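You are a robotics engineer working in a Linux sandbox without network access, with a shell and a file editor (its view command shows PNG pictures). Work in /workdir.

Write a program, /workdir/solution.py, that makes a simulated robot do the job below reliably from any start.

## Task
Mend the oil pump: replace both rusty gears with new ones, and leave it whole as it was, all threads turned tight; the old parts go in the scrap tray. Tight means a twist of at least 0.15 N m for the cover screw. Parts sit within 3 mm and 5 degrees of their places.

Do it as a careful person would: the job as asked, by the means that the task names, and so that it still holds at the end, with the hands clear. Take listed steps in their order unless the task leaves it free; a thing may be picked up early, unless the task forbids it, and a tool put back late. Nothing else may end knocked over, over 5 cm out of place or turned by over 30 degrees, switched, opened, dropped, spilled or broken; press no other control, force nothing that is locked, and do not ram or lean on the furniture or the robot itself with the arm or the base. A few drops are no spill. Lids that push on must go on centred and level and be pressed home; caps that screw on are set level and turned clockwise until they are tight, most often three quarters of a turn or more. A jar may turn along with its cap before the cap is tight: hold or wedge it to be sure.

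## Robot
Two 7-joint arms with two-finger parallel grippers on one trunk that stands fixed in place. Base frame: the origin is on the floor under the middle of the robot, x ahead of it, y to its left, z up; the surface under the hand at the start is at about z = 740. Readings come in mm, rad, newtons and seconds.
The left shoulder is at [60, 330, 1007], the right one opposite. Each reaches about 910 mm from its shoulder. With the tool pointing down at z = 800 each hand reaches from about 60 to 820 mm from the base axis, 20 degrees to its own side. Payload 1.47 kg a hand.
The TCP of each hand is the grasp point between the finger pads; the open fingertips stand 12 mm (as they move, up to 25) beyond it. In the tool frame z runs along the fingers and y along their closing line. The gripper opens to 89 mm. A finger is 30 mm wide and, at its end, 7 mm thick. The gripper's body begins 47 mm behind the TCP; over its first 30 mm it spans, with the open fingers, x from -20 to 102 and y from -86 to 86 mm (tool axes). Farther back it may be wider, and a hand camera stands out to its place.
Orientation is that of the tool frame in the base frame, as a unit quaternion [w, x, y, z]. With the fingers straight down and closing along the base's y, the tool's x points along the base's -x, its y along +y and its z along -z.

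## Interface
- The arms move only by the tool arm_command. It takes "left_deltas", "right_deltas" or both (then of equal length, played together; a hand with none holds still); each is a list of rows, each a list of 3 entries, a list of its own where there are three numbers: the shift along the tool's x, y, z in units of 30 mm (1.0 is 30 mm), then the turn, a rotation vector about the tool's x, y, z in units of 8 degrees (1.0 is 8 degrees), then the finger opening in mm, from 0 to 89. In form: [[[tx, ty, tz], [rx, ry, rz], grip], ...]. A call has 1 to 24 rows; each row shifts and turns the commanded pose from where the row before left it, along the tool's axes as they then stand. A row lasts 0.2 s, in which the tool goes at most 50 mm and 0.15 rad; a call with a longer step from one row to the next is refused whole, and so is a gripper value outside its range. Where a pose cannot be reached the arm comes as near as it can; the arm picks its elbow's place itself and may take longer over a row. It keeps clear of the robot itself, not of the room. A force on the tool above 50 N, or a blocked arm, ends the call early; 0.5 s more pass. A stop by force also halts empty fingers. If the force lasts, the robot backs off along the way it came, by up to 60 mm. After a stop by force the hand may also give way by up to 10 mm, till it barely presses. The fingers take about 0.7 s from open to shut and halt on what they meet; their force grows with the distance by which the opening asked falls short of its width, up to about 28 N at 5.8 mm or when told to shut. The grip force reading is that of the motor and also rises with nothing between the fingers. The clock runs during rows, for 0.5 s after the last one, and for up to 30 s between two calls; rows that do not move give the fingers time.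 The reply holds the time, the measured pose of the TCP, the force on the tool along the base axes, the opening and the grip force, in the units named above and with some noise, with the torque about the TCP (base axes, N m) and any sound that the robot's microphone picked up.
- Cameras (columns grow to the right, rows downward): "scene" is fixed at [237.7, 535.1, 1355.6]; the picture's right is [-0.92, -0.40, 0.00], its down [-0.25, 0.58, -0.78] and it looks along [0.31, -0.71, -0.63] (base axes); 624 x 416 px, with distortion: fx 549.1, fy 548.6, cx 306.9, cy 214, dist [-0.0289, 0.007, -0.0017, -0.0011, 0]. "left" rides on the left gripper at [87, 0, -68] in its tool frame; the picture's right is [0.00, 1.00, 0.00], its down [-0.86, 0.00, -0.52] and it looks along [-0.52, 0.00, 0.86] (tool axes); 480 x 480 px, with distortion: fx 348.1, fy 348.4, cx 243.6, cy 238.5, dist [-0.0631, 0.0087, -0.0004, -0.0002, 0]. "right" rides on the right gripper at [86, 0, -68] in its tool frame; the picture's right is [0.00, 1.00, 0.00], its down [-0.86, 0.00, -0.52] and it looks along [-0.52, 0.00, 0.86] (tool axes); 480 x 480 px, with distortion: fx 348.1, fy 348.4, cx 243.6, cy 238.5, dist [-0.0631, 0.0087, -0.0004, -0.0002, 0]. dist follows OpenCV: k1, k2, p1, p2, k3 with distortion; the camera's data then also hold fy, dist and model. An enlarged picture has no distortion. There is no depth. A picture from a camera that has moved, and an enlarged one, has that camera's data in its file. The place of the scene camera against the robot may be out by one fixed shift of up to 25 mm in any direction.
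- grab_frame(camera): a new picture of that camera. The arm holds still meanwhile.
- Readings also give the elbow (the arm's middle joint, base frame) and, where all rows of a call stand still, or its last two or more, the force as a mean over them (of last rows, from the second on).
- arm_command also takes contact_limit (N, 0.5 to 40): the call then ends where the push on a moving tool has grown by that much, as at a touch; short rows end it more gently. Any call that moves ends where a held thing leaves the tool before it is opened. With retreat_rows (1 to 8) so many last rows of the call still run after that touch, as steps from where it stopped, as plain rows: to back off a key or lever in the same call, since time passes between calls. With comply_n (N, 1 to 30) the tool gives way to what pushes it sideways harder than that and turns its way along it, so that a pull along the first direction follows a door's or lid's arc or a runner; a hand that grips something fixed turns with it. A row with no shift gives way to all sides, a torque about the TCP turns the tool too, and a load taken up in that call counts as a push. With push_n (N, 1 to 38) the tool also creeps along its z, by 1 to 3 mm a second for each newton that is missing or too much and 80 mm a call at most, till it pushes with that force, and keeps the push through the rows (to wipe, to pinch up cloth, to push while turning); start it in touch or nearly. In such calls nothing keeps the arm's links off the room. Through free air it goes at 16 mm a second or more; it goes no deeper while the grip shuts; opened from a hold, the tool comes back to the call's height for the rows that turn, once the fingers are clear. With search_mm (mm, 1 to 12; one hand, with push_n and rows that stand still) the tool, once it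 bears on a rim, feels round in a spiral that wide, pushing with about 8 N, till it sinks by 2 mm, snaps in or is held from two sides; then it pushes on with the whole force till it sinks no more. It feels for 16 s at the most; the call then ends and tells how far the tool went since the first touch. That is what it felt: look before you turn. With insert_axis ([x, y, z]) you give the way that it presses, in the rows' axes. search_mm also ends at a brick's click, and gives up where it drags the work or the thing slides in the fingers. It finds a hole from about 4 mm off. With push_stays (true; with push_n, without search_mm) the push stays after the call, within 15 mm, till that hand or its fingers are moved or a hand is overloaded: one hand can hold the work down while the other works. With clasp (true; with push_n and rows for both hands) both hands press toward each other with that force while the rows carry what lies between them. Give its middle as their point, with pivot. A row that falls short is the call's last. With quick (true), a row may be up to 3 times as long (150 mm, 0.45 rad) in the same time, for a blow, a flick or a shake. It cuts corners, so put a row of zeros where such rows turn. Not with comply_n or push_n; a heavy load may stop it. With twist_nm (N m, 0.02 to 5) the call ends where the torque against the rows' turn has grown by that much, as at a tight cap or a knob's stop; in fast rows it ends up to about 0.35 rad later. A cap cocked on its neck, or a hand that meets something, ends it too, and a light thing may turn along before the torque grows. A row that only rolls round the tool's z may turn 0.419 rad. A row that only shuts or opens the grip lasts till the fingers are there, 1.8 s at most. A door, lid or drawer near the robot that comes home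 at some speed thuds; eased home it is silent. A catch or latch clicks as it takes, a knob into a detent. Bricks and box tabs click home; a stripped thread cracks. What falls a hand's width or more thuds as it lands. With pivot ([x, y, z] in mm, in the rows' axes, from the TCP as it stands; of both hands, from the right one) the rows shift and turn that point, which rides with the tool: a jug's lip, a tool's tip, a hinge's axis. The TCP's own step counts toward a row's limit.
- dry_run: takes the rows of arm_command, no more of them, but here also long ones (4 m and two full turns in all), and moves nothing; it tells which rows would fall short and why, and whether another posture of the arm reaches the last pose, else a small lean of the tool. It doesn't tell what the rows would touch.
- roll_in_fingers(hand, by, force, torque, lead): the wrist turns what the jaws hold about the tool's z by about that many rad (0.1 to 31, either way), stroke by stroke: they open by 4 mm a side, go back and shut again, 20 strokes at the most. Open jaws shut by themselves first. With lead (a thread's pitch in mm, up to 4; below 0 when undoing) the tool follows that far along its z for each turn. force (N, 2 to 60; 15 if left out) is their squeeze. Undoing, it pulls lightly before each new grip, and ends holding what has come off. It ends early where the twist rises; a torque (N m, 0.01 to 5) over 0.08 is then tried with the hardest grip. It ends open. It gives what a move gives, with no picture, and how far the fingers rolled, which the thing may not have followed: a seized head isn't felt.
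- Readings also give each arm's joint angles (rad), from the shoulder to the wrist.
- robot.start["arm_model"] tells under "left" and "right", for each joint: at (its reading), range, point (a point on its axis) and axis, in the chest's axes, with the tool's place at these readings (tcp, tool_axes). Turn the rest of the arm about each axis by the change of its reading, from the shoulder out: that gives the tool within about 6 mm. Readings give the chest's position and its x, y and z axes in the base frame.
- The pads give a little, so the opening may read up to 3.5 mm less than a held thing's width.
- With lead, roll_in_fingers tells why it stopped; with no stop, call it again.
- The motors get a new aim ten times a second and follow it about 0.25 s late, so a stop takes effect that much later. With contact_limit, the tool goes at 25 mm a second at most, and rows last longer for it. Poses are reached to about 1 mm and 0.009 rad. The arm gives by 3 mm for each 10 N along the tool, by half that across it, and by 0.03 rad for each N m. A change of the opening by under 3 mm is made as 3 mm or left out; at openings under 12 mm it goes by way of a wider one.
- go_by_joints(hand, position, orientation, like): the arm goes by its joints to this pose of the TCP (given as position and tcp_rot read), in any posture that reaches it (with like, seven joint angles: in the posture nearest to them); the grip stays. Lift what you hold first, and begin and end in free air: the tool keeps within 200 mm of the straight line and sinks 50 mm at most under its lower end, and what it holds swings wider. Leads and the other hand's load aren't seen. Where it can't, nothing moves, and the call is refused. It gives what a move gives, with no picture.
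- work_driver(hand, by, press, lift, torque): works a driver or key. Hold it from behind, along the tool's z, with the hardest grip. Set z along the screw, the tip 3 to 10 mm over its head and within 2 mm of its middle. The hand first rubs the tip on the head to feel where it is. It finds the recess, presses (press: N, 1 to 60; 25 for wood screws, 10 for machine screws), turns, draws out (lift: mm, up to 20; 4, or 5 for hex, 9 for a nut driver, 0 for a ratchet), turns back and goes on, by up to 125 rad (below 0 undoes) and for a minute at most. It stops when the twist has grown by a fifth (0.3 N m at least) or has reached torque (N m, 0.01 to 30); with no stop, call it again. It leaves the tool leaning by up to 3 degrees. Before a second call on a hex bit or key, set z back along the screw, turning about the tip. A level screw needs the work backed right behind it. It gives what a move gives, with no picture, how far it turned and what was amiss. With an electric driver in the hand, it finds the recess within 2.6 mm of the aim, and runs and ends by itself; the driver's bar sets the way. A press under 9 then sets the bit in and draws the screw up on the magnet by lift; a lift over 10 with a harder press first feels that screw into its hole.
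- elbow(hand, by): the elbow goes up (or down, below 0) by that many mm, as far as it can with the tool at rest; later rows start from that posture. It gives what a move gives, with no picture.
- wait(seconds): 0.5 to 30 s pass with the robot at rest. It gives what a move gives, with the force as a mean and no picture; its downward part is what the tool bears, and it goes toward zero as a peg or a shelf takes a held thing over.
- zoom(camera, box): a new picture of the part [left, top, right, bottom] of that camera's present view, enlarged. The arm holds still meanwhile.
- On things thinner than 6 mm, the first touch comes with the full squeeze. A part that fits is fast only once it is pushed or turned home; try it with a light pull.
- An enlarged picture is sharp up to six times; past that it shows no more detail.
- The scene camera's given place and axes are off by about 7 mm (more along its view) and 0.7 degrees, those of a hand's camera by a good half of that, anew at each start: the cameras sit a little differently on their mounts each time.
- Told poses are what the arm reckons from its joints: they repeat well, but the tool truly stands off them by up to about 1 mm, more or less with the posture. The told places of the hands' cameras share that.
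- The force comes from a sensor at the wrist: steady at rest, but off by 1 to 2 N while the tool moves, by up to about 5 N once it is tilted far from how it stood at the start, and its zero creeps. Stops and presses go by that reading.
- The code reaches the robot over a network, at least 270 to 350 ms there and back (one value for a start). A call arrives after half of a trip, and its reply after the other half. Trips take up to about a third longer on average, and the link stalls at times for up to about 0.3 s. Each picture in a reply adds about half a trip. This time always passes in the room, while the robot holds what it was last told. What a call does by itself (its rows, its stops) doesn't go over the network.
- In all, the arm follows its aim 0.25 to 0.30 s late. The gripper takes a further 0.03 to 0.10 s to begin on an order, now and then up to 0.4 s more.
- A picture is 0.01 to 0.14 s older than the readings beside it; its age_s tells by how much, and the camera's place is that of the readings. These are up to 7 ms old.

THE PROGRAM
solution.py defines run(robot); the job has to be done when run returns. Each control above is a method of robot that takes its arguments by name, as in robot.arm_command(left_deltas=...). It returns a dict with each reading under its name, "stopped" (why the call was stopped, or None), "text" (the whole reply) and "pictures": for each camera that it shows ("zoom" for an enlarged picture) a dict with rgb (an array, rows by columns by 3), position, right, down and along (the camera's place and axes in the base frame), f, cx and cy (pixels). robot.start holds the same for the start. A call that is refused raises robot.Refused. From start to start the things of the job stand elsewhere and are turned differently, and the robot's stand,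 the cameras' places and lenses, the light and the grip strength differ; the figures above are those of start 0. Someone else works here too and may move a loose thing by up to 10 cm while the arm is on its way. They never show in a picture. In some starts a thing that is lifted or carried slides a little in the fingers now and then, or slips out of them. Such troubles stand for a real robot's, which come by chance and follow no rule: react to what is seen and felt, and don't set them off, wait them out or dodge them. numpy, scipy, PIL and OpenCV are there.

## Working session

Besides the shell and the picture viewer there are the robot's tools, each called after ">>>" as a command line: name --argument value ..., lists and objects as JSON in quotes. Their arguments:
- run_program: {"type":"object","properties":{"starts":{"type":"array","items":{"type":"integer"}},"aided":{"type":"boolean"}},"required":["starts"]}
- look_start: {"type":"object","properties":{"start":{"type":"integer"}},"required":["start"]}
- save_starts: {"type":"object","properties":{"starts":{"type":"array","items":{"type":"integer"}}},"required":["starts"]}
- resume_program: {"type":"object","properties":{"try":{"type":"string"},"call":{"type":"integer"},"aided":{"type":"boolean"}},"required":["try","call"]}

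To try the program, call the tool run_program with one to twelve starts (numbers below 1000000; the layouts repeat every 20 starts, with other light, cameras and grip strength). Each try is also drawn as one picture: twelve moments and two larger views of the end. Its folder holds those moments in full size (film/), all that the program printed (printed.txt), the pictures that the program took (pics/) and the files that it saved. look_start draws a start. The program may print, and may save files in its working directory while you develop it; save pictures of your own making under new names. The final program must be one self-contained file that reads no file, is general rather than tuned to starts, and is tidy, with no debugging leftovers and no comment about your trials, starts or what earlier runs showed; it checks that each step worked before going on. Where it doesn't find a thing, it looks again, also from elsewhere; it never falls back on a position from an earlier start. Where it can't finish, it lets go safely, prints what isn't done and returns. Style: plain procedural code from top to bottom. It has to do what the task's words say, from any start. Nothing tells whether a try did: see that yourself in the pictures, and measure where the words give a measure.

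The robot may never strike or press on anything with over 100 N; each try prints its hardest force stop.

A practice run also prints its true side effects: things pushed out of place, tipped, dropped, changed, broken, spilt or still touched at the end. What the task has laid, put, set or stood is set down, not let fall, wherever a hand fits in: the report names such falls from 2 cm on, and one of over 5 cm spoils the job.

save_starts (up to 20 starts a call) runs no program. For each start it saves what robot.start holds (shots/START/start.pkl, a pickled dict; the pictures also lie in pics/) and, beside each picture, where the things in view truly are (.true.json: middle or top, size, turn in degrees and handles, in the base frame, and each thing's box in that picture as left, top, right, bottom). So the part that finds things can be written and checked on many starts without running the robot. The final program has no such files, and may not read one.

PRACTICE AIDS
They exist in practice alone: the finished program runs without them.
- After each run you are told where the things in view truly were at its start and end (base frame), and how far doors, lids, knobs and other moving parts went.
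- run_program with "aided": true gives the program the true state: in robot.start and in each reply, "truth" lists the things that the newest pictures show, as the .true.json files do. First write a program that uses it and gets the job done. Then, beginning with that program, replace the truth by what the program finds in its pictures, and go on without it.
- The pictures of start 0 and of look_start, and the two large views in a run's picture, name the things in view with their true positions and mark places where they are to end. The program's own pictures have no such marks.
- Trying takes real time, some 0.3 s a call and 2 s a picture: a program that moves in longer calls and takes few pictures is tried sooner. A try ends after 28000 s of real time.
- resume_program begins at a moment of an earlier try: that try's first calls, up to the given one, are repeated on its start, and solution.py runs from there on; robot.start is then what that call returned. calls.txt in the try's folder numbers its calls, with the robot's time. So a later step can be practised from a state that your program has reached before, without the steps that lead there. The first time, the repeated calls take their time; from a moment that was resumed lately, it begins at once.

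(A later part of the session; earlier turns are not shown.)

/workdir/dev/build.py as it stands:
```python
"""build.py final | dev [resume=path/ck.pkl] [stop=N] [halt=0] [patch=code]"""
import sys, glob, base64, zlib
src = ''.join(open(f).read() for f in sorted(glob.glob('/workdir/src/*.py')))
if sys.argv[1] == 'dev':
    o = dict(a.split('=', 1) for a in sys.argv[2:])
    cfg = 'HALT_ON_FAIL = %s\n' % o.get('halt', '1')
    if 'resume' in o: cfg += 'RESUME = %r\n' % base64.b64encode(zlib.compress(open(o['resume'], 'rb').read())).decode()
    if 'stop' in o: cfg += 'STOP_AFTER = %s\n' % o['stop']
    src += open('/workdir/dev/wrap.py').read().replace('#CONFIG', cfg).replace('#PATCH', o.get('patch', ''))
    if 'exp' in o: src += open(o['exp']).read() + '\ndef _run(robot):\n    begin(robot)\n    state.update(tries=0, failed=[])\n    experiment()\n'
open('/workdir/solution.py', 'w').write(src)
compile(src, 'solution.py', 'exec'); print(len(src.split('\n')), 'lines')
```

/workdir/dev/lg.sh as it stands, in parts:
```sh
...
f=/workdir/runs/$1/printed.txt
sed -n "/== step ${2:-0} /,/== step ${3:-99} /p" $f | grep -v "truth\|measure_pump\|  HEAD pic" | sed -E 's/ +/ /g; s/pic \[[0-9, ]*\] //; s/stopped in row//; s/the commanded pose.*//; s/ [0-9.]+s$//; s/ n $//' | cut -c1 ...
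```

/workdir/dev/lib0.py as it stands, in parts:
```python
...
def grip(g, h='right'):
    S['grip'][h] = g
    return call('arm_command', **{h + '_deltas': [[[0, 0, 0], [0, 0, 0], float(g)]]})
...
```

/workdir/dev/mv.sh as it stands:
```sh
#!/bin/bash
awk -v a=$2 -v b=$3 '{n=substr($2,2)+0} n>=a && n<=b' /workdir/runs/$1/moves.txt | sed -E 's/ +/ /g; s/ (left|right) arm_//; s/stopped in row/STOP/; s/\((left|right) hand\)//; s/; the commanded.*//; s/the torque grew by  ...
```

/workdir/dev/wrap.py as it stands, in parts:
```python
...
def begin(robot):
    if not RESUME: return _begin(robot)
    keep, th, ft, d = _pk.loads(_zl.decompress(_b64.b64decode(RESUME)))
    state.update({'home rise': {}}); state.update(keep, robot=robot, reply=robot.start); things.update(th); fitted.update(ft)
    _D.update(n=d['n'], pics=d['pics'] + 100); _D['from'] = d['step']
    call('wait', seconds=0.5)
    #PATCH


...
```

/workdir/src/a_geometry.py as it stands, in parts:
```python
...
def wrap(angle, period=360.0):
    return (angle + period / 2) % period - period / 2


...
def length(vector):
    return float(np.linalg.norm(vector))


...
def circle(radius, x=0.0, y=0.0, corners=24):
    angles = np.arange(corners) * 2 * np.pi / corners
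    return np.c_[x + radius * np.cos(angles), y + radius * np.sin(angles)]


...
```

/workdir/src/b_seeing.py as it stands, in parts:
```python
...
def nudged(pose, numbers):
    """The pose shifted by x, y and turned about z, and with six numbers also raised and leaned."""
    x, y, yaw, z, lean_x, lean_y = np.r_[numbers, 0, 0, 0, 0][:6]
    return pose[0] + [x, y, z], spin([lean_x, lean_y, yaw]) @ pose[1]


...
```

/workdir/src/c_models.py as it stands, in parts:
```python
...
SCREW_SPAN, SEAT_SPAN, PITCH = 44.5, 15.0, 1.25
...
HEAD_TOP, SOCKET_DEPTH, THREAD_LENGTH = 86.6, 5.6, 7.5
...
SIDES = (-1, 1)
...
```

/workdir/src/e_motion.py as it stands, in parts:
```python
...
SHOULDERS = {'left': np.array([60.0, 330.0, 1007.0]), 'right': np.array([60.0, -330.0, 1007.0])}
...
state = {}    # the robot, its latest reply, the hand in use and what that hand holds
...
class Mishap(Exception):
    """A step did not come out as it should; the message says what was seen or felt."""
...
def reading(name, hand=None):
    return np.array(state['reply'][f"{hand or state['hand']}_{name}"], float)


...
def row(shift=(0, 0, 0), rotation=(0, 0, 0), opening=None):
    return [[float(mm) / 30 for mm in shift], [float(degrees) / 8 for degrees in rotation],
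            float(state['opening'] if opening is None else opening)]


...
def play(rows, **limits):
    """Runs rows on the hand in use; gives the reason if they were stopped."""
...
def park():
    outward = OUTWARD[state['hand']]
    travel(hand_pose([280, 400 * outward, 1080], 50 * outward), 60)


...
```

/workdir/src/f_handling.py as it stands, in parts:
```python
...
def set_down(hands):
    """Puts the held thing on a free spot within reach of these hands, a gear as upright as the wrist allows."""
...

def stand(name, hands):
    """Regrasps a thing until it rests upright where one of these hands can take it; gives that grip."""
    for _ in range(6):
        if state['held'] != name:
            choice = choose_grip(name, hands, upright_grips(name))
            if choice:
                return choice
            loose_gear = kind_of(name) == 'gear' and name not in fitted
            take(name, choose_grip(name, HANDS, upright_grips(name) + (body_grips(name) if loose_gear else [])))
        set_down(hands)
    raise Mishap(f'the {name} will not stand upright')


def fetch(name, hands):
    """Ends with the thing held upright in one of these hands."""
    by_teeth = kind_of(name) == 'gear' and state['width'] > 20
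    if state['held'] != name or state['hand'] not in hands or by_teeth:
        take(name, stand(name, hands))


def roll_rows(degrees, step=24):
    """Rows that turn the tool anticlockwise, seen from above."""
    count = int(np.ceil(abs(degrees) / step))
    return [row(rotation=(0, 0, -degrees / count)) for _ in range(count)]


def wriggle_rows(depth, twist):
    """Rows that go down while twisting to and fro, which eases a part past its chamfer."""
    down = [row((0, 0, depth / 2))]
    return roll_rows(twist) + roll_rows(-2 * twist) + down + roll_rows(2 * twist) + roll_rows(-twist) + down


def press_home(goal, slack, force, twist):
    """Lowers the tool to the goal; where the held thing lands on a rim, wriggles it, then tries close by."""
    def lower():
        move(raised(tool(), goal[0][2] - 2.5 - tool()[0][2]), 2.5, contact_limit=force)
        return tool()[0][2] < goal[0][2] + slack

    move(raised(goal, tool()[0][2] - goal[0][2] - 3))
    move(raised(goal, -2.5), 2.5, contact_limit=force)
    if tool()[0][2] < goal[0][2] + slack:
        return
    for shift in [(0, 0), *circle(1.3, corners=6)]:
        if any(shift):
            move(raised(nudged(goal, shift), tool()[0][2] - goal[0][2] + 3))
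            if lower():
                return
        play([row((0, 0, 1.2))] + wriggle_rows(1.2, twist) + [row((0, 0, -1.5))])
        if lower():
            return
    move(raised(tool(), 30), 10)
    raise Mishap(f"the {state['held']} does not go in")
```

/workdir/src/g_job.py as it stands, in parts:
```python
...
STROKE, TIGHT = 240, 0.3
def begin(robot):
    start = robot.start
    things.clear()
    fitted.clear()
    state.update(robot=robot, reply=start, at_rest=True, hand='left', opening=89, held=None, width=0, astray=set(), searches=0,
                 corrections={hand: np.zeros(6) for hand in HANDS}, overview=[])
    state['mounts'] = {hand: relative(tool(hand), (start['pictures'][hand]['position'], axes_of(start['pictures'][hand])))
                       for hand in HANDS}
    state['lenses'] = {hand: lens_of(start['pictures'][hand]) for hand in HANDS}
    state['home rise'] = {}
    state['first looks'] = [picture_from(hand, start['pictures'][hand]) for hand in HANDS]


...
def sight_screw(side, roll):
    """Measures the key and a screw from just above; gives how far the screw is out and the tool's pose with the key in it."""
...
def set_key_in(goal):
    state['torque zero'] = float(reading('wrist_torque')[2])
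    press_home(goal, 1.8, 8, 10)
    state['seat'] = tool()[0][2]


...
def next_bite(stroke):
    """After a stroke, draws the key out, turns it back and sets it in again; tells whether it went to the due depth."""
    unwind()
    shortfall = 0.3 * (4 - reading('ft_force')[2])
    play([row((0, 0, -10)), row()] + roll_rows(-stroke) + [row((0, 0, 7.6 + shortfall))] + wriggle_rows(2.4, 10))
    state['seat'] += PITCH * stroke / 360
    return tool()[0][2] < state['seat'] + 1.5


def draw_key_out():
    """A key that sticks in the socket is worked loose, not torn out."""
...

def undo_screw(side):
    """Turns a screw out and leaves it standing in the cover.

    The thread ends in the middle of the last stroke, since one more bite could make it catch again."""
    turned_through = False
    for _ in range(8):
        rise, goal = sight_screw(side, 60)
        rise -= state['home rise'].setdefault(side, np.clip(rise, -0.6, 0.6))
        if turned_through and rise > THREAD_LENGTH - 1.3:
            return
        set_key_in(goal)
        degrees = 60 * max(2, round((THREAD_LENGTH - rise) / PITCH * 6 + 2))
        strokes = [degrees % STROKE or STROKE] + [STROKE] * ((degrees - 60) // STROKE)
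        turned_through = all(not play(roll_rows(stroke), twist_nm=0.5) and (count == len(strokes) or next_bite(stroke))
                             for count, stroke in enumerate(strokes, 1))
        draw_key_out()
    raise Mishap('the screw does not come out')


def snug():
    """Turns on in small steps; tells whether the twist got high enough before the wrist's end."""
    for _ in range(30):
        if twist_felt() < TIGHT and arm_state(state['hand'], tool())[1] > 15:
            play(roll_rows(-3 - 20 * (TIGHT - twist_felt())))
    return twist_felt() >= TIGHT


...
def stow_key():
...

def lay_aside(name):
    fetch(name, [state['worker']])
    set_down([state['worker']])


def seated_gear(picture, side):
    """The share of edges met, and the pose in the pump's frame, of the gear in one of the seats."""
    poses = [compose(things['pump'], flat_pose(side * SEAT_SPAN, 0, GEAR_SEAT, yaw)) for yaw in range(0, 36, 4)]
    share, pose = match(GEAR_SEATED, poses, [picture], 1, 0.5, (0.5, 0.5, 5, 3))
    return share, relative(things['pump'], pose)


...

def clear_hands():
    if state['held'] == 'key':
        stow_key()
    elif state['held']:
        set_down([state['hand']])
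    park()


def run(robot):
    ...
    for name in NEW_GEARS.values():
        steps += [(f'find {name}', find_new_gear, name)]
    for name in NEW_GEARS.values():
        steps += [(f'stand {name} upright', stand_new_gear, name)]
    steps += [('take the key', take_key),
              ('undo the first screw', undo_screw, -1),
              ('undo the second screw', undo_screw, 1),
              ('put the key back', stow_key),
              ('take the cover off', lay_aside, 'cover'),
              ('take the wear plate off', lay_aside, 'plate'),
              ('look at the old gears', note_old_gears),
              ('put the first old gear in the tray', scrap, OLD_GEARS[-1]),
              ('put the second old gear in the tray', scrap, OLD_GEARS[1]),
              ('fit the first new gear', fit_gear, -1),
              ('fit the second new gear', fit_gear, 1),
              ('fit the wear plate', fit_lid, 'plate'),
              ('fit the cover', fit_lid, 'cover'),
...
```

>>> resume_program --try "025_start1" --call 196 --aided true

```text
start 1: the program ran to its end; ended at 780 s after 149 calls; force stops 0; side effects: op key is still touched; picture: runs/028_start1/film.png
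truly, at the start (base frame, mm): new gear middle [516.0, 70.0, 764.0], turned -173.0 degrees; new gear middle [698.0, -70.0, 764.0], turned 180.0 degrees; wear plate middle [600.0, 80.0, 799.0], turned -90.0 degrees; pump cover middle [600.0, 80.0, 817.0], turned -90.0 degrees; cover screw middle [600.0, 124.0, 806.0], turned -90.0 degrees; cover screw middle [600.0, 36.0, 806.0], turned -90.0 degrees; scrap tray top [589.0, 287.0, 744.0], turned -75.0 degrees; hex key middle [452.0, -98.0, 788.0], turned -96.0 degrees; key block middle [452.0, -98.0, 760.0], turned -96.0 degrees; gear block middle [590.0, -95.0, 755.0], turned -90.0 degrees; scrap tray middle [589.0, 287.0, 755.0], turned -75.0 degrees
truly, at the end (base frame, mm): new gear middle [516.0, 70.0, 764.0], turned -173.0 degrees; new gear middle [426.0, 153.0, 764.0], turned 174.0 degrees; wear plate middle [600.0, 80.0, 799.0], turned -90.0 degrees; pump cover middle [600.0, 79.0, 817.0], turned -90.0 degrees; cover screw middle [600.0, 124.0, 806.0], turned 4.0 degrees; cover screw middle [600.0, 36.0, 814.0], turned -156.0 degrees; scrap tray top [589.0, 287.0, 744.0], turned -75.0 degrees; hex key middle [600.0, 35.0, 903.0], turned 117.0 degrees; gear block middle [590.0, -95.0, 755.0], turned -90.0 degrees; key block middle [452.0, -97.0, 760.0], turned -96.0 degrees; scrap tray middle [589.0, 287.0, 755.0], turned -75.0 degrees; leaflet middle [873.0, 197.0, 873.0], turned -93.0 degrees
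9 w 15.6 to 0.00 roll 235.9 calls 1
 717.2 #258    measure_hold  KEY pic [152, 153] share 0.73 [601.2, 124.5, 855.5] yaw 99.0 tilt 0.3 n [-0.03, 0.1, 0.01, -0.09, 0.01, -0.09]  0.5s
 717.2 #258         truth [('hex key', [601.0, 124.0, 898.0], 99.0, 0), ('cover screw', [600.0, 124.0, 806.0], 4.0, 0)]
 717.2 #258    measure_pump  PUMP_COVERED pic [152] share 0.69 [601.0, 80.3, 739.8] yaw -90.0 tilt 0.0 n   0.1s
 717.2 #258         truth [('wear plate', [600.0, 80.0, 799.0], -90.0, 0), ('pump cover', [600.0, 79.0, 817.0], -90.0, 0)]
 717.2 #258    sight_screw  HEAD pic [153] share 0.90 [600.8, 124.8, 825.7] yaw 0.0 tilt 0.0 n   13.5s
 717.2 #258         truth [('cover screw', [600.0, 124.0, 806.0], 4.0, 0), ('pump cover', [600.0, 79.0, 817.0], -90.0, 0)]
 717.2 #258    sight_screw rise -0.7 roll 293 hold [-0.4 -0.1 69.3]
 722.6 #262    measure_hold  KEY pic [154, 155] share 0.76 [601.0, 35.9, 855.4] yaw 91.4 tilt 0.3 n [0.05, 0.02, -0.03, -0.01, -0.03, 0.01]  0.5s
 722.6 #262         truth [('cover screw', [600.0, 36.0, 814.0], -154.0, 0), ('hex key', [600.0, 35.0, 898.0], 91.0, 0)]
 722.6 #262    measure_pump  PUMP_COVERED pic [154] share 0.77 [601.2, 80.6, 740.0] yaw -90.3 tilt 0.0 n   0.1s
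 722.6 #262         truth [('wear plate', [600.0, 80.0, 799.0], -90.0, 0), ('pump cover', [600.0, 79.0, 817.0], -90.0, 0)]
 722.6 #262    sight_screw  HEAD pic [155] share 0.86 [600.8, 36.1, 833.1] yaw -0.0 tilt 0.0 n   10.5s
 722.6 #262         truth [('cover screw', [600.0, 36.0, 814.0], -154.0, 0), ('pump cover', [600.0, 79.0, 817.0], -90.0, 0)]
 722.6 #262    sight_screw rise 6.5 roll 325 hold [-0.3 -0.1 69.3]
 779.4 #291    press_home key calls 29 off [ 0.6 -1.1 36.7] tip [ 0.1 -0.8 36.7] lean 0.0 F [-0.3  0.4 -0.2]
Traceback (most recent call last):
  File "solution.py", line 1612, in run
    _run(robot)
    ~~~~^^^^^^^
  File "solution.py", line 1675, in _run
    experiment()
    ~~~~~~~~~~^^
  File "solution.py", line 1664, in experiment
    tighten_screw(side)
    ~~~~~~~~~~~~~^^^^^^
  File "solution.py", line 1284, in tighten_screw
    set_key_in(goal)
    ~~~~~~~~~~^^^^^^
  File "solution.py", line 1215, in set_key_in
    press_home(goal, 1.8, 8, 10)
    ~~~~~~~~~~^^^^^^^^^^^^^^^^^^
  File "solution.py", line 1573, in press_home
    try: _press_home(goal, *a)
         ~~~~~~~~~~~^^^^^^^^^^
  File "solution.py", line 1074, in press_home
    raise Mishap(f"the {state['held']} does not go in")
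<run_path>.Mishap: the key does not go in

 779.4 #291 END real 1267
```

```bash
cd /workdir && grep -v "truth\|measure_pump\|HEAD pic\|measure_hold" runs/028_start1/printed.txt | sed -E 's/ +/ /g; s/stopped in row//; s/the commanded pose.*//' | cut -c1-150 | head -70; W=190 dev/mv.sh 028_start1 262 275
```

```text
 467.6 #148 sight_screw rise 7.6 roll 243 hold [-0.2 -0. 68.6]
 474.0 #150 press_home key calls 2 off [0.1 0.2 0. ] tip [0.1 0.2 0. ] lean 0.0 F [-1.8 1.1 5. ]
 475.4 #151 STOP  3 (left hand): the torque grew by the amount asked; 
 475.4 #151 acw 40 BLOCKED turned 7 z 897.2 F [-0.4 0.4 0.5] T -0.16
 476.5 #152 unwind from -0.16 roll 250.5 w 15.6 to -0.01 roll 246.2 calls 1
 477.6 #153 lifted 2 [-0.2 0. -0.2]
 478.8 #154 STOP  3 (left hand): the torque grew by the amount asked; 
 478.8 #154 acw 40 BLOCKED turned 5 z 899.3 F [-0.9 0.3 0.3] T -0.54
 480.0 #155 unwind from -0.54 roll 251.0 w 16.1 to 0.00 roll 238.9 calls 1
 482.3 #157 cw 20 z 898.5 F [-2.8 0.5 1.5] T 0.00
 485.1 #158 acw 70 free turned 69 z 897.5 F [ 0.2 -0.5 -0.6] T -0.01
 494.2 #164 sight_screw rise 8.1 roll 167 hold [ 0.9 -0.1 68.5]
 500.9 #166 press_home key calls 2 off [ 0.8 0.2 -0.7] tip [ 0.7 0.2 -0.7] lean 0.0 F [-0.7 1.3 2. ]
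 502.0 #167 cw 5 z 896.8 F [-0.5 0.8 2.7] T 0.00
 503.6 #168 acw 30 free turned 30 z 896.8 F [-1.3 0.3 4.3] T 0.01
 504.7 #169 cw 10 z 896.8 F [-0.5 0.1 3.3] T 0.00
 506.6 #170 acw 35 free turned 35 z 896.9 F [0.1 0.2 3.4] T 0.00
 507.9 #171 cw 15 z 896.8 F [-0.5 0.6 3.4] T 0.01
 509.3 #172 STOP  3 (left hand): the torque grew by the amount asked; 
 509.3 #172 acw 40 BLOCKED turned 10 z 896.8 F [0.2 0.4 1.2] T -0.10
 510.4 #173 unwind from -0.10 roll 211.7 w 15.6 to 0.00 roll 209.0 calls 1
 518.8 #178 sight_screw rise 7.3 roll 86 hold [ 0.8 0.1 68.5]
 525.3 #181 measure_loose key block KEY_BLOCK pic [141] share 0.84 [453.1, -96.8, 739.3] yaw -95.9 tilt 0.0 n 0.0s
 532.2 #183 press_home key calls 2 off [ 0.8 -0.2 -0. ] tip [ 0.9 -0.4 -0. ] lean 0.3 F [0.1 0.1 0.5]
 549.0 #193 MISHAP could not take the cover: it did not come up
 553.4 #196 measure_loose key KEY pic [143] share 0.92 [453.7, -97.7, 745.5] yaw -96.0 tilt 0.0 n 0.1s
 563.2 #201 take key by left opening 40 w 15.6 lean 0 hold [ 0.2 -0. 69.4]
 573.1 #206 sight_screw rise 7.2 roll 326 hold [-0.3 -0.8 69.4]
 579.6 #208 press_home key calls 2 off [-0.2 -0.4 0.5] tip [-0.6 -0.4 0.5] lean 0.0 F [-0.1 1.2 3.3]
 589.1 #210 next_bite False [601.3 124.2 901.9] F [-1.7 0.7 9.9] T 0.01
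 594.5 #215 sight_screw rise 6.1 roll 271 hold [-0.3 -0.5 69.4]
 605.2 #219 press_home key calls 4 off [0.2 0.4 0.5] tip [0.1 0.3 0.5] lean 0.0 F [-2.2 1.3 5.2]
 614.9 #221 next_bite False [602.3 124.9 900.9] F [-2.1 0.9 8.3] T 0.00
 620.2 #226 sight_screw rise 5.2 roll 272 hold [-0.3 -0.1 69.3]
 627.0 #228 press_home key calls 2 off [-0. 0.3 0.8] tip [-0.1 0.1 0.8] lean 0.0 F [-2.2 1.2 5. ]
 636.5 #230 next_bite True [601.4 125.5 895.4] F [-0.9 0.3 3.5] T 0.00
 646.1 #232 next_bite True [601.1 125.9 894.5] F [0.2 0.4 2.5] T 0.00
 655.7 #234 next_bite True [601.3 125.7 893.8] F [-0.3 0.3 2.3] T 0.01
 665.2 #236 next_bite True [601.3 125.8 892.9] F [-0.3 0.5 1.7] T 0.01
 674.8 #238 next_bite False [602.7 125.7 896.8] F [-1. 0.6 8. ] T 0.00
 680.1 #243 sight_screw rise 1.0 roll 270 hold [-0.3 -0.2 69.3]
 687.0 #245 press_home key calls 2 off [-0.1 0.8 1.1] tip [-0. 0.8 1.1] lean 0.0 F [-1.7 0.9 5.1]
 696.5 #247 next_bite True [601. 125.6 891.3] F [-0.9 0.6 3.5] T 0.00
 706.1 #249 next_bite True [601.2 125.7 890.3] F [-0.2 0.5 2.4] T -0.01
 707.7 #250 STOP  4 (left hand): the torque grew by the amount asked; 
 709.9 #252 snug True T 0.31 roll 228 w 15.6
 711.0 #253 unwind from 0.31 roll 227.9 w 15.6 to 0.00 roll 235.9 calls 1
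 717.2 #258 sight_screw rise -0.7 roll 293 hold [-0.4 -0.1 69.3]
 722.6 #262 sight_screw rise 6.5 roll 325 hold [-0.3 -0.1 69.3]
 779.4 #291 press_home key calls 29 off [ 0.6 -1.1 36.7] tip [ 0.1 -0.8 36.7] lean 0.0 F [-0.3 0.4 -0.2]
Traceback (most recent call last):
 File "solution.py", line 1612, in run
 _run(robot)
 ~~~~^^^^^^^
 File "solution.py", line 1675, in _run
 experiment()
 ~~~~~~~~~~^^
 File "solution.py", line 1664, in experiment
 tighten_screw(side)
 ~~~~~~~~~~~~~^^^^^^
 File "solution.py", line 1284, in tighten_screw
 set_key_in(goal)
 ~~~~~~~~~~^^^^^^
 File "solution.py", line 1215, in set_key_in
 press_home(goal, 1.8, 8, 10)
 ~~~~~~~~~~^^^^^^^^^^^^^^^^^^
 File "solution.py", line 1573, in press_home
 try: _press_home(goal, *a)
 ~~~~~~~~~~~^^^^^^^^^^
 File "solution.py", line 1074, in press_home
 726.1 #263 rows 4 p [600.4,36.3,921.4] roll 324.7 lean 0.2 F [-0.4,0.4,-0.3] T [-0.05,-0.05,0.0] w 15.6 gf 28 j [35,31,-8,83,5,67,142] bend 67 | | 
```

```bash
cd /workdir && cat > dev/sub.py <<'EOF'
def sub(path, old, new):
    path = '/workdir/' + path
    s = open(path).read(); assert s.count(old) == 1, (path, old, s.count(old)); open(path, 'w').write(s.replace(old, new))
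def between(path, a, b, new):
    path = '/workdir/' + path
    s = open(path).read(); i = s.index(a); j = s.index(b, i + 1) if b else len(s); open(path, 'w').write(s[:i] + new + s[j:])
EOF
python3 - <<'EOF'
import sys; sys.path.insert(0, 'dev')
from sub import *
between('src/g_job.py', 'def undo_screw(side):', 'def snug():', '''def undo_screw(side):
    """Turns a screw out and leaves it standing in the cover.

    A screw that has only just caught in its thread will not turn back, so the last stroke begins with a short turn inward."""
    turned_through = False
    for _ in range(10):
        rise, goal = sight_screw(side, 75)
        if turned_through and rise > THREAD_LENGTH - 1.3:
            return
        set_key_in(goal)
        degrees = 60 * round((THREAD_LENGTH - rise) / PITCH * 6 - 1)
        strokes = [min(STROKE, degrees - done) for done in range(0, degrees, STROKE)]
        turned_through = (all(not play(roll_rows(stroke), twist_nm=0.5) and next_bite(stroke) for stroke in strokes)
                          and not play(roll_rows(-30) + [row()]) and not play(roll_rows(30 + STROKE), twist_nm=0.5))
        draw_key_out()
    raise Mishap('the screw does not come out')


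''')
sub('src/g_job.py', "    state['home rise'] = {}\n", "")
sub('dev/wrap.py', "state.update({'home rise': {}}); ", "")
sub('src/g_job.py', '''    play([row((0, 0, -10)), row()] + roll_rows(-stroke) + [row((0, 0, 7.6 + shortfall))] + wriggle_rows(2.4, 10))
''', '''    play([row((0, 0, -10)), row()] + roll_rows(-stroke) + [row(), row(), row((0, 0, 4)), row((0, 0, 3.6 + shortfall))]
         + wriggle_rows(2.4, 10))
''')
sub('src/g_job.py', '''    state['torque zero'] = float(reading('wrist_torque')[2])
    press_home(goal, 1.8, 8, 10)
''', '''    """Aims a little toward the shoulder, since the arm gives outward when it presses."""
    state['torque zero'] = float(reading('wrist_torque')[2])
    inward = SHOULDERS[state['hand']][:2] - goal[0][:2]
    press_home(nudged(goal, 0.3 * inward / length(inward)), 1.8, 8, 8)
''')
sub('src/f_handling.py', "circle(1.3, corners=6)]", "circle(1 + 0.4 * (state['tries'] % 3), corners=6)]")
sub('src/g_job.py', '''def lay_aside(name):
    fetch(name, [state['worker']])
    set_down([state['worker']])
''', '''def lay_aside(name):
    fetch(name, [state['worker']])
    set_down([state['worker']])


def take_cover_off():
    if state['tries'] in (2, 4) and 'cover' in fitted:
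        for side in SIDES:
            undo_screw(side)
    lay_aside('cover')
''')
sub('src/g_job.py', "('take the cover off', lay_aside, 'cover')", "('take the cover off', take_cover_off)")
sub('src/g_job.py', '''def clear_hands():
    if state['held'] == 'key':
        stow_key()
    elif state['held']:
        set_down([state['hand']])
    park()
''', '''def clear_hands():
    empty_hand()
    park()
''')
sub('src/f_handling.py', '''def stand(name, hands):
    """Regrasps a thing until it rests upright where one of these hands can take it; gives that grip."""
''', '''def empty_hand():
    if state['held'] == 'key':
        stow_key()
    elif state['held']:
        set_down([state['hand']])


def stand(name, hands):
    """Regrasps a thing until it rests upright where one of these hands can take it; gives that grip."""
    if state['held'] != name:
        empty_hand()
''')
EOF
python3 dev/build.py dev halt=0
```

```text
1632 lines
```

>>> run_program --starts '[28,30,24,33]' --aided true

```text
start 28: the program ran to its end; ended at 1025 s after 439 calls; force stops 0; side effects: none; picture: runs/029_start28/film.png
truly, at the start (base frame, mm): new gear middle [688.0, -145.0, 764.0], turned -126.0 degrees; new gear middle [539.0, -268.0, 764.0], turned 143.0 degrees; wear plate middle [600.0, -20.0, 799.0], turned -90.0 degrees; pump cover middle [600.0, -20.0, 817.0], turned -90.0 degrees; cover screw middle [600.0, 24.0, 806.0], turned -90.0 degrees; cover screw middle [600.0, -64.0, 806.0], turned -90.0 degrees; scrap tray top [558.0, 162.0, 744.0], turned -79.0 degrees; hex key middle [438.0, -142.0, 788.0], turned -65.0 degrees; key block middle [438.0, -142.0, 760.0], turned -65.0 degrees; scrap tray middle [558.0, 162.0, 755.0],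 turned -79.0 degrees; gear block middle [611.0, -249.0, 755.0], turned -94.0 degrees
truly, at the end (base frame, mm): wear plate middle [600.0, -20.0, 799.0], turned -91.0 degrees; pump cover middle [599.0, -20.0, 817.0], turned -90.0 degrees; cover screw middle [600.0, 24.0, 806.0], turned 5.0 degrees; cover screw middle [600.0, -64.0, 806.0], turned 133.0 degrees; rusty gear middle [546.0, 134.0, 768.0], turned -90.0 degrees; rusty gear middle [570.0, 190.0, 768.0], turned -72.0 degrees; scrap tray top [558.0, 162.0, 744.0], turned -79.0 degrees; rod flange nut middle [490.0, 410.0, 746.0], turned -73.0 degrees; rod flange nut middle [490.0, 470.0, 746.0], turned -90.0 degrees; hex key middle [440.0, -142.0, 788.0], turned -65.0 degrees; copper bearing shell middle [578.0, 390.0, 760.0], turned 180.0 degrees; key block middle [440.0, -142.0, 760.0], turned -65.0 degrees
  measure_pump  PUMP_COVERED pic [73] share 0.73 [600.1, -19.5, 740.0] yaw -90.5 tilt 0.0 n   0.1s
 979.0 #419         truth [('new gear', [600.0, -5.0, 788.0], 160.0, 0), ('new gear', [600.0, -35.0, 788.0], 149.0, 0)]
 979.0 #419    sight_screw  HEAD pic [74] share 0.92 [599.8, -63.9, 828.5] yaw -0.0 tilt 0.0 n   8.2s
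 979.0 #419         truth [('cover screw', [600.0, -65.0, 807.0], 46.0, 0), ('pump cover', [599.0, -20.0, 817.0], -90.0, 0)]
 979.0 #419    sight_screw rise 1.9 roll 290 hold [-0.3  0.4 76.3]
 985.6 #421    press_home key calls 2 off [ 0.5 -0.5 -1. ] tip [ 0.7 -0.4 -1. ] lean 0.0 F [ 1.6 -2.4  1.9]
 995.8 #423    next_bite True [599.4 -64.5 897.4] F [ 2.1 -1.4  2.1] T 0.00
 997.3 #424    STOP stopped in row 4 (right hand): the torque grew by the amount asked; the commanded pose is now the measured one
 999.5 #426    snug True T 0.37 roll 250 w 16.1
1000.6 #427    unwind from 0.37 roll 249.7 w 16.1 to 0.01 roll 259.1 calls 1
1006.4 #432    measure_hold  KEY pic [75, 76] share 0.89 [600.6, -63.9, 855.4] yaw -34.4 tilt 0.4 n [-0.11, -0.11, 0.01, 0.1, -0.09, -0.17]  0.4s
1006.4 #432         truth [('hex key', [601.0, -64.0, 898.0], -34.0, 1), ('cover screw', [600.0, -64.0, 806.0], 133.0, 0)]
1006.4 #432    measure_pump  PUMP_COVERED pic [75] share 0.73 [600.1, -19.4, 739.9] yaw -90.6 tilt 0.0 n   0.1s
1006.4 #432         truth [('new gear', [600.0, -5.0, 788.0], 160.0, 0), ('new gear', [600.0, -35.0, 788.0], 149.0, 0)]
1006.4 #432    sight_screw  HEAD pic [76] share 0.93 [599.7, -63.8, 827.7] yaw -0.0 tilt 0.0 n   12.0s
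1006.4 #432         truth [('cover screw', [600.0, -64.0, 806.0], 133.0, 0), ('pump cover', [599.0, -20.0, 817.0], -90.0, 0)]
1006.4 #432    sight_screw rise 1.1 roll 318 hold [-0.4  0.3 76.4]
1006.4 #432 == step 24 stow_key () real 1791
1012.5 #435    measure_hold  KEY pic [77] share 0.74 [437.2, -144.2, 796.2] yaw -65.6 tilt 0.3 n [0.05, -0.08, -0.12, 0.07, -0.05, 0.12]  0.2s
1012.5 #435         truth [('key block', [439.0, -143.0, 760.0], -65.0, 0), ('hex key', [437.0, -144.0, 838.0], -65.0, 1)]
1012.5 #435    measure_loose key block KEY_BLOCK pic [77] share 0.82 [439.4, -142.9, 739.3] yaw -65.9 tilt 0.0 n   0.0s
1012.5 #435         truth [('key block', [439.0, -143.0, 760.0], -65.0, 0), ('hex key', [437.0, -144.0, 838.0], -65.0, 1)]
1019.4 #437    press_home key calls 2 off [0.6 0.6 0.3] tip [0.9 0.8 0.3] lean 0.3 F [ 1.2 -0.4  0.5]
1020.9 #438 == step 25 clear_hands () real 1817
The pump is mended.
1024.7 #439 END real 1822

start 30: the program ran to its end; ended at 999 s after 410 calls; force stops 0; side effects: none; picture: runs/029_start30/film.png
truly, at the start (base frame, mm): new gear middle [629.0, -396.0, 764.0], turned -104.0 degrees; new gear middle [700.0, -294.0, 764.0], turned -23.0 degrees; wear plate middle [600.0, -120.0, 799.0], turned -90.0 degrees; pump cover middle [600.0, -120.0, 817.0], turned -90.0 degrees; cover screw middle [600.0, -76.0, 806.0], turned -90.0 degrees; cover screw middle [600.0, -164.0, 806.0], turned -90.0 degrees; scrap tray top [679.0, 31.0, 744.0], turned -84.0 degrees; hex key middle [443.0, -379.0, 788.0], turned -114.0 degrees; key block middle [443.0, -379.0, 760.0], turned -114.0 degrees; gear block middle [590.0, -295.0, 755.0], turned -90.0 degrees; rod flange nut middle [490.0, 310.0, 746.0], turned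 -73.0 degrees; copper bearing shell middle [578.0, 290.0, 760.0], turned 180.0 degrees; silver bearing shell middle [622.0, 290.0, 760.0], turned 180.0 degrees; scrap tray middle [679.0, 31.0, 755.0], turned -84.0 degrees; rod flange nut middle [490.0, 370.0, 746.0], turned -90.0 degrees; shell board middle [600.0, 325.0, 751.0], turned -180.0 degrees
truly, at the end (base frame, mm): wear plate middle [600.0, -119.0, 799.0], turned -90.0 degrees; pump cover middle [600.0, -119.0, 817.0], turned -90.0 degrees; cover screw middle [600.0, -76.0, 806.0], turned 3.0 degrees; cover screw middle [600.0, -164.0, 806.0], turned 131.0 degrees; rusty gear middle [660.0, 55.0, 768.0], turned -90.0 degrees; rusty gear middle [663.0, 5.0, 768.0], turned 48.0 degrees; scrap tray top [679.0, 31.0, 744.0], turned -84.0 degrees; hex key middle [445.0, -378.0, 788.0], turned -114.0 degrees; key block middle [445.0, -378.0, 760.0], turned -114.0 degrees; rod flange nut middle [490.0, 310.0, 746.0], turned -73.0 degrees
8 #388         truth [('new gear', [600.0, -105.0, 788.0], -90.0, 0), ('new gear', [600.0, -135.0, 788.0], -72.0, 0)]
 943.8 #388    sight_screw  HEAD pic [68] share 0.90 [599.3, -164.0, 829.3] yaw 0.0 tilt 0.0 n   9.1s
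 943.8 #388         truth [('cover screw', [600.0, -164.0, 808.0], -86.0, 0), ('pump cover', [600.0, -119.0, 817.0], -90.0, 0)]
 943.8 #388    sight_screw rise 3.0 roll 286 hold [-0.2 -0.3 79.7]
 949.8 #390    press_home key calls 2 off [ 0.2 -0.3 -1. ] tip [ 0.6 -0.3 -1. ] lean 0.0 F [-0.4 -1.4  1.9]
 959.9 #392    next_bite True [ 599.4 -164.2  901.5] F [-0.3 -1.8  2.5] T 0.02
 970.3 #394    next_bite True [ 599.5 -163.9  900.8] F [-0.8 -2.5  3.7] T 0.00
 971.7 #395    STOP stopped in row 3 (right hand): the torque grew by the amount asked; the commanded pose is now the measured one
 973.8 #397    snug True T 0.34 roll 258 w 16.0
 975.0 #398    unwind from 0.34 roll 257.8 w 16.0 to 0.01 roll 266.3 calls 1
 980.5 #403    measure_hold  KEY pic [69, 70] share 0.90 [599.8, -163.6, 851.9] yaw -42.8 tilt 0.4 n [-0.1, 0.33, 3.87, -0.26, 0.02, 0.06]  0.5s
 980.5 #403         truth [('hex key', [600.0, -163.0, 895.0], -43.0, 0), ('cover screw', [600.0, -164.0, 806.0], 131.0, 0)]
 980.5 #403    measure_pump  PUMP_COVERED pic [69] share 0.68 [599.4, -119.6, 739.7] yaw -89.9 tilt 0.0 n   0.1s
 980.5 #403         truth [('new gear', [600.0, -105.0, 788.0], -90.0, 0), ('new gear', [600.0, -135.0, 788.0], -72.0, 0)]
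 980.5 #403    sight_screw  HEAD pic [70] share 0.91 [599.4, -164.2, 827.7] yaw 0.0 tilt 0.0 n   8.8s
 980.5 #403         truth [('cover screw', [600.0, -164.0, 806.0], 131.0, 0), ('pump cover', [600.0, -119.0, 817.0], -90.0, 0)]
 980.5 #403    sight_screw rise 1.4 roll 324 hold [-0.3  0.  83.5]
 980.5 #403 == step 24 stow_key () real 1723
 987.4 #406    measure_hold  KEY pic [71] share 0.71 [444.0, -379.8, 796.5] yaw -112.9 tilt 0.2 n [-0.05, -0.06, 0.06, 0.02, -0.03, -0.03]  0.2s
 987.4 #406         truth [('key block', [444.0, -378.0, 760.0], -114.0, 0), ('hex key', [444.0, -380.0, 839.0], -113.0, 0)]
 987.4 #406    measure_loose key block KEY_BLOCK pic [71] share 0.83 [444.0, -378.5, 739.3] yaw -113.2 tilt 0.0 n   0.0s
 987.4 #406         truth [('key block', [444.0, -378.0, 760.0], -114.0, 0), ('hex key', [444.0, -380.0, 839.0], -113.0, 0)]
 994.5 #408    press_home key calls 2 off [ 0.6  0.6 -0.2] tip [ 0.7  0.6 -0.2] lean 0.6 F [0.1 0.1 0.7]
 995.8 #409 == step 25 clear_hands () real 1749
The pump is mended.
 999.2 #410 END real 1753

start 24: the program ran to its end; ended at 938 s after 403 calls; force stops 0; side effects: none; picture: runs/029_start24/film.png
truly, at the start (base frame, mm): new gear middle [453.0, 45.0, 764.0], turned -66.0 degrees; new gear middle [526.0, -76.0, 757.0], turned -91.0 degrees; wear plate middle [550.0, 80.0, 799.0], turned -90.0 degrees; pump cover middle [550.0, 80.0, 817.0], turned -90.0 degrees; cover screw middle [550.0, 124.0, 806.0], turned -90.0 degrees; cover screw middle [550.0, 36.0, 806.0], turned -90.0 degrees; scrap tray top [467.0, 259.0, 744.0], turned -119.0 degrees; hex key middle [409.0, -63.0, 788.0], turned -102.0 degrees; key block middle [409.0, -63.0, 760.0], turned -102.0 degrees; scrap tray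 middle [467.0, 259.0, 755.0], turned -119.0 degrees; gear block middle [609.0, -91.0, 755.0], turned -89.0 degrees; rod flange nut middle [440.0, 510.0, 746.0], turned -73.0 degrees; copper bearing shell middle [528.0, 490.0, 760.0], turned 180.0 degrees; silver bearing shell middle [572.0, 490.0, 760.0], turned 180.0 degrees
truly, at the end (base frame, mm): new gear middle [550.0, 95.0, 788.0], turned 54.0 degrees; wear plate middle [551.0, 80.0, 799.0], turned -90.0 degrees; pump cover middle [550.0, 79.0, 817.0], turned -89.0 degrees; cover screw middle [550.0, 124.0, 806.0], turned 10.0 degrees; rusty gear middle [464.0, 289.0, 768.0], turned -59.0 degrees; rusty gear middle [470.0, 228.0, 768.0], turned -72.0 degrees; scrap tray top [467.0, 259.0, 744.0], turned -119.0 degrees; rod flange nut middle [440.0, 510.0, 746.0], turned -73.0 degrees; scrap tray middle [467.0, 259.0, 755.0], turned -119.0 degrees; rod flange nut middle [440.0, 570.0, 746.0], turned -90.0 degrees; shell board middle [550.0, 525.0, 751.0], turned -180.0 degrees; hex key middle [410.0, -62.0, 788.0], turned -102.0 degrees
0.0 F [0.1 0.3 3.8]
 822.0 #369    next_bite True [550.1  35.4 902.5] F [ 0.5 -0.2  4.3] T 0.00
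 832.0 #371    next_bite True [549.8  35.7 901.7] F [ 1.3 -1.1  3.4] T 0.01
 842.0 #373    next_bite True [550.   35.8 900.9] F [ 2.8 -0.5  1.3] T 0.00
 852.1 #375    next_bite True [549.8  35.8 900.2] F [ 2.4 -1.2  1.2] T 0.01
 862.3 #377    next_bite True [549.9  35.6 899.4] F [ 0.3 -0.3  3.7] T -0.01
 872.5 #379    next_bite True [550.1  35.7 898.5] F [ 2.  -1.2  2. ] T 0.01
 882.6 #381    next_bite True [549.6  35.6 897.8] F [ 2.2 -0.9  2.3] T 0.01
 892.6 #383    next_bite True [549.9  35.8 896.9] F [ 2.1 -0.9  2.5] T 0.01
 902.6 #385    next_bite True [550.5  35.7 896. ] F [1.9 0.6 2.1] T 0.01
 903.9 #386    STOP stopped in row 3 (left hand): the torque grew by the amount asked; the commanded pose is now the measured one
 905.9 #388    snug True T 0.30 roll 248 w 15.5
 906.9 #389    unwind from 0.30 roll 247.8 w 15.5 to 0.02 roll 255.5 calls 1
 912.5 #394    measure_hold  KEY pic [71, 72] share 0.75 [549.8, 35.0, 854.5] yaw 88.7 tilt 0.3 n [-0.45, -0.01, 0.28, 0.01, -0.19, -0.05]  0.5s
 912.5 #394         truth [('hex key', [549.0, 35.0, 897.0], 89.0, 0), ('cover screw', [550.0, 36.0, 806.0], 74.0, 0)]
 912.5 #394    measure_pump  PUMP_COVERED pic [71] share 0.72 [551.0, 79.9, 739.8] yaw -90.5 tilt 0.0 n   0.1s
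 912.5 #394         truth [('new gear', [550.0, 65.0, 788.0], -36.0, 0), ('new gear', [550.0, 95.0, 788.0], 54.0, 0)]
 912.5 #394    sight_screw  HEAD pic [72] share 0.87 [550.4, 35.4, 825.9] yaw -0.0 tilt 0.0 n   10.2s
 912.5 #394         truth [('cover screw', [550.0, 36.0, 806.0], 74.0, 0), ('pump cover', [550.0, 79.0, 817.0], -89.0, 0)]
 912.5 #394    sight_screw rise -0.5 roll 314 hold [-0.4  0.  75. ]
 912.5 #394 == step 24 stow_key () real 1561
 924.5 #399    measure_hold  KEY pic [73] share 0.81 [410.8, -62.9, 795.0] yaw -102.0 tilt 0.2 n [-0.06, -0.05, -0.02, 0.01, -0.06, 0.03]  0.2s
 924.5 #399         truth [('key block', [410.0, -62.0, 760.0], -102.0, 0), ('hex key', [410.0, -63.0, 837.0], -102.0, 1)]
 924.5 #399    measure_loose key block KEY_BLOCK pic [73] share 0.81 [410.2, -61.6, 739.3] yaw -102.5 tilt 0.0 n   0.0s
 924.5 #399         truth [('key block', [410.0, -62.0, 760.0], -102.0, 0), ('hex key', [410.0, -63.0, 837.0], -102.0, 1)]
 931.1 #401    press_home key calls 2 off [ 0.8 -0.6 -0. ] tip [ 0.4 -0.3 -0. ] lean 0.6 F [-0.2  0.5  3.5]
 932.7 #402 == step 25 clear_hands () real 1596
The pump is mended.
 938.2 #403 END real 1602

start 33: the program ran to its end; ended at 972 s after 397 calls; force stops 0; side effects: none; picture: runs/029_start33/film.png
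truly, at the start (base frame, mm): new gear middle [702.0, -276.0, 764.0], turned -156.0 degrees; new gear middle [482.0, -95.0, 758.0], turned 37.0 degrees; wear plate middle [600.0, -70.0, 799.0], turned -90.0 degrees; pump cover middle [600.0, -70.0, 817.0], turned -90.0 degrees; cover screw middle [600.0, -26.0, 806.0], turned -90.0 degrees; cover screw middle [600.0, -114.0, 806.0], turned -90.0 degrees; scrap tray top [533.0, 115.0, 744.0], turned -104.0 degrees; hex key middle [413.0, -312.0, 788.0], turned -89.0 degrees; key block middle [413.0, -312.0, 760.0], turned -89.0 degrees; gear block middle [590.0, -245.0, 755.0], turned -90.0 degrees; scrap tray middle [533.0, 115.0, 755.0], turned -104.0 degrees; rod flange nut middle [490.0, 360.0, 746.0], turned -73.0 degrees; copper bearing shell middle [578.0, 340.0, 760.0], turned 180.0 degrees
truly, at the end (base frame, mm): new gear middle [600.0, -55.0, 788.0], turned -162.0 degrees; new gear middle [600.0, -85.0, 788.0], turned 108.0 degrees; wear plate middle [600.0, -70.0, 799.0], turned -90.0 degrees; pump cover middle [600.0, -70.0, 817.0], turned -90.0 degrees; cover screw middle [600.0, -26.0, 806.0], turned 69.0 degrees; cover screw middle [600.0, -114.0, 806.0], turned 132.0 degrees; rusty gear middle [521.0, 144.0, 768.0], turned -61.0 degrees; rusty gear middle [545.0, 87.0, 768.0], turned -43.0 degrees; scrap tray top [533.0, 115.0, 744.0], turned -104.0 degrees; hex key middle [413.0, -312.0, 788.0], turned -89.0 degrees; key block middle [413.0, -312.0, 760.0], turned -89.0 degrees; copper bearing shell middle [578.0, 340.0, 760.0], turned 180.0 degrees
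9.3 #362    next_bite True [ 599.6 -113.6  897.2] F [0.3 0.3 4. ] T 0.02
 859.5 #364    next_bite True [ 599.3 -113.7  896.4] F [1.7 0.1 2.3] T 0.02
 870.0 #366    next_bite True [ 599.4 -113.5  895.6] F [1.  0.2 2.3] T 0.02
 880.1 #368    next_bite True [ 599.1 -113.7  894.7] F [1.7 1.1 1.4] T 0.02
 890.3 #370    next_bite True [ 599.4 -113.6  893.9] F [0.6 0.  2.5] T 0.02
 900.5 #372    next_bite True [ 599.4 -113.9  893.1] F [0.2 0.3 1.9] T 0.02
 910.6 #374    next_bite True [ 599.2 -113.4  892.5] F [ 0.  -0.4  3. ] T 0.02
 920.8 #376    next_bite True [ 599.1 -113.7  891.5] F [1.4 0.2 1.8] T 0.03
 931.1 #378    next_bite True [ 598.8 -113.3  890.7] F [1.3 0.8 2.4] T 0.01
 932.4 #379    STOP stopped in row 3 (right hand): the torque grew by the amount asked; the commanded pose is now the measured one
 934.6 #381    snug True T 0.35 roll 253 w 15.7
 935.8 #382    unwind from 0.35 roll 253.4 w 15.7 to 0.01 roll 262.1 calls 1
 941.4 #387    measure_hold  KEY pic [67, 68] share 0.79 [600.6, -113.9, 854.7] yaw 141.5 tilt 0.8 n [-0.54, 0.06, 0.26, -0.05, -0.33, -0.03]  0.7s
 941.4 #387         truth [('hex key', [601.0, -114.0, 897.0], 141.0, 0), ('cover screw', [600.0, -114.0, 806.0], 132.0, 0)]
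 941.4 #387    measure_pump  PUMP_COVERED pic [67] share 0.71 [599.6, -69.4, 739.5] yaw -89.7 tilt 0.0 n   0.1s
 941.4 #387         truth [('new gear', [600.0, -55.0, 788.0], -162.0, 0), ('new gear', [600.0, -85.0, 788.0], 108.0, 0)]
 941.4 #387    sight_screw  HEAD pic [68] share 0.90 [599.9, -113.9, 826.4] yaw -0.0 tilt 0.0 n   9.8s
 941.4 #387         truth [('cover screw', [600.0, -114.0, 806.0], 132.0, 0), ('pump cover', [600.0, -70.0, 817.0], -90.0, 0)]
 941.4 #387    sight_screw rise 0.2 roll 321 hold [-0.5 -0.  69.8]
 941.4 #387 == step 24 stow_key () real 1587
 953.4 #391    measure_hold  KEY pic [69] share 0.82 [413.3, -313.1, 795.9] yaw -88.3 tilt 0.3 n [-0.11, -0.08, 0.01, 0.03, -0.03, 0.16]  0.3s
 953.4 #391         truth [('key block', [413.0, -312.0, 760.0], -89.0, 0), ('hex key', [413.0, -314.0, 838.0], -88.0, 0)]
 953.4 #391    measure_loose key block KEY_BLOCK pic [69] share 0.80 [413.2, -311.3, 739.4] yaw -88.6 tilt 0.0 n   0.0s
 953.4 #391         truth [('key block', [413.0, -312.0, 760.0], -89.0, 0), ('hex key', [413.0, -314.0, 838.0], -88.0, 0)]
 960.3 #393    press_home key calls 2 off [-0.3 -0.4 -0. ] tip [-0.5 -0.1 -0. ] lean 0.7 F [-0.1 -0.5 -0.4]
 961.5 #394 == step 25 clear_hands () real 1619
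The pump is mended.
 971.7 #397 END real 1630
```

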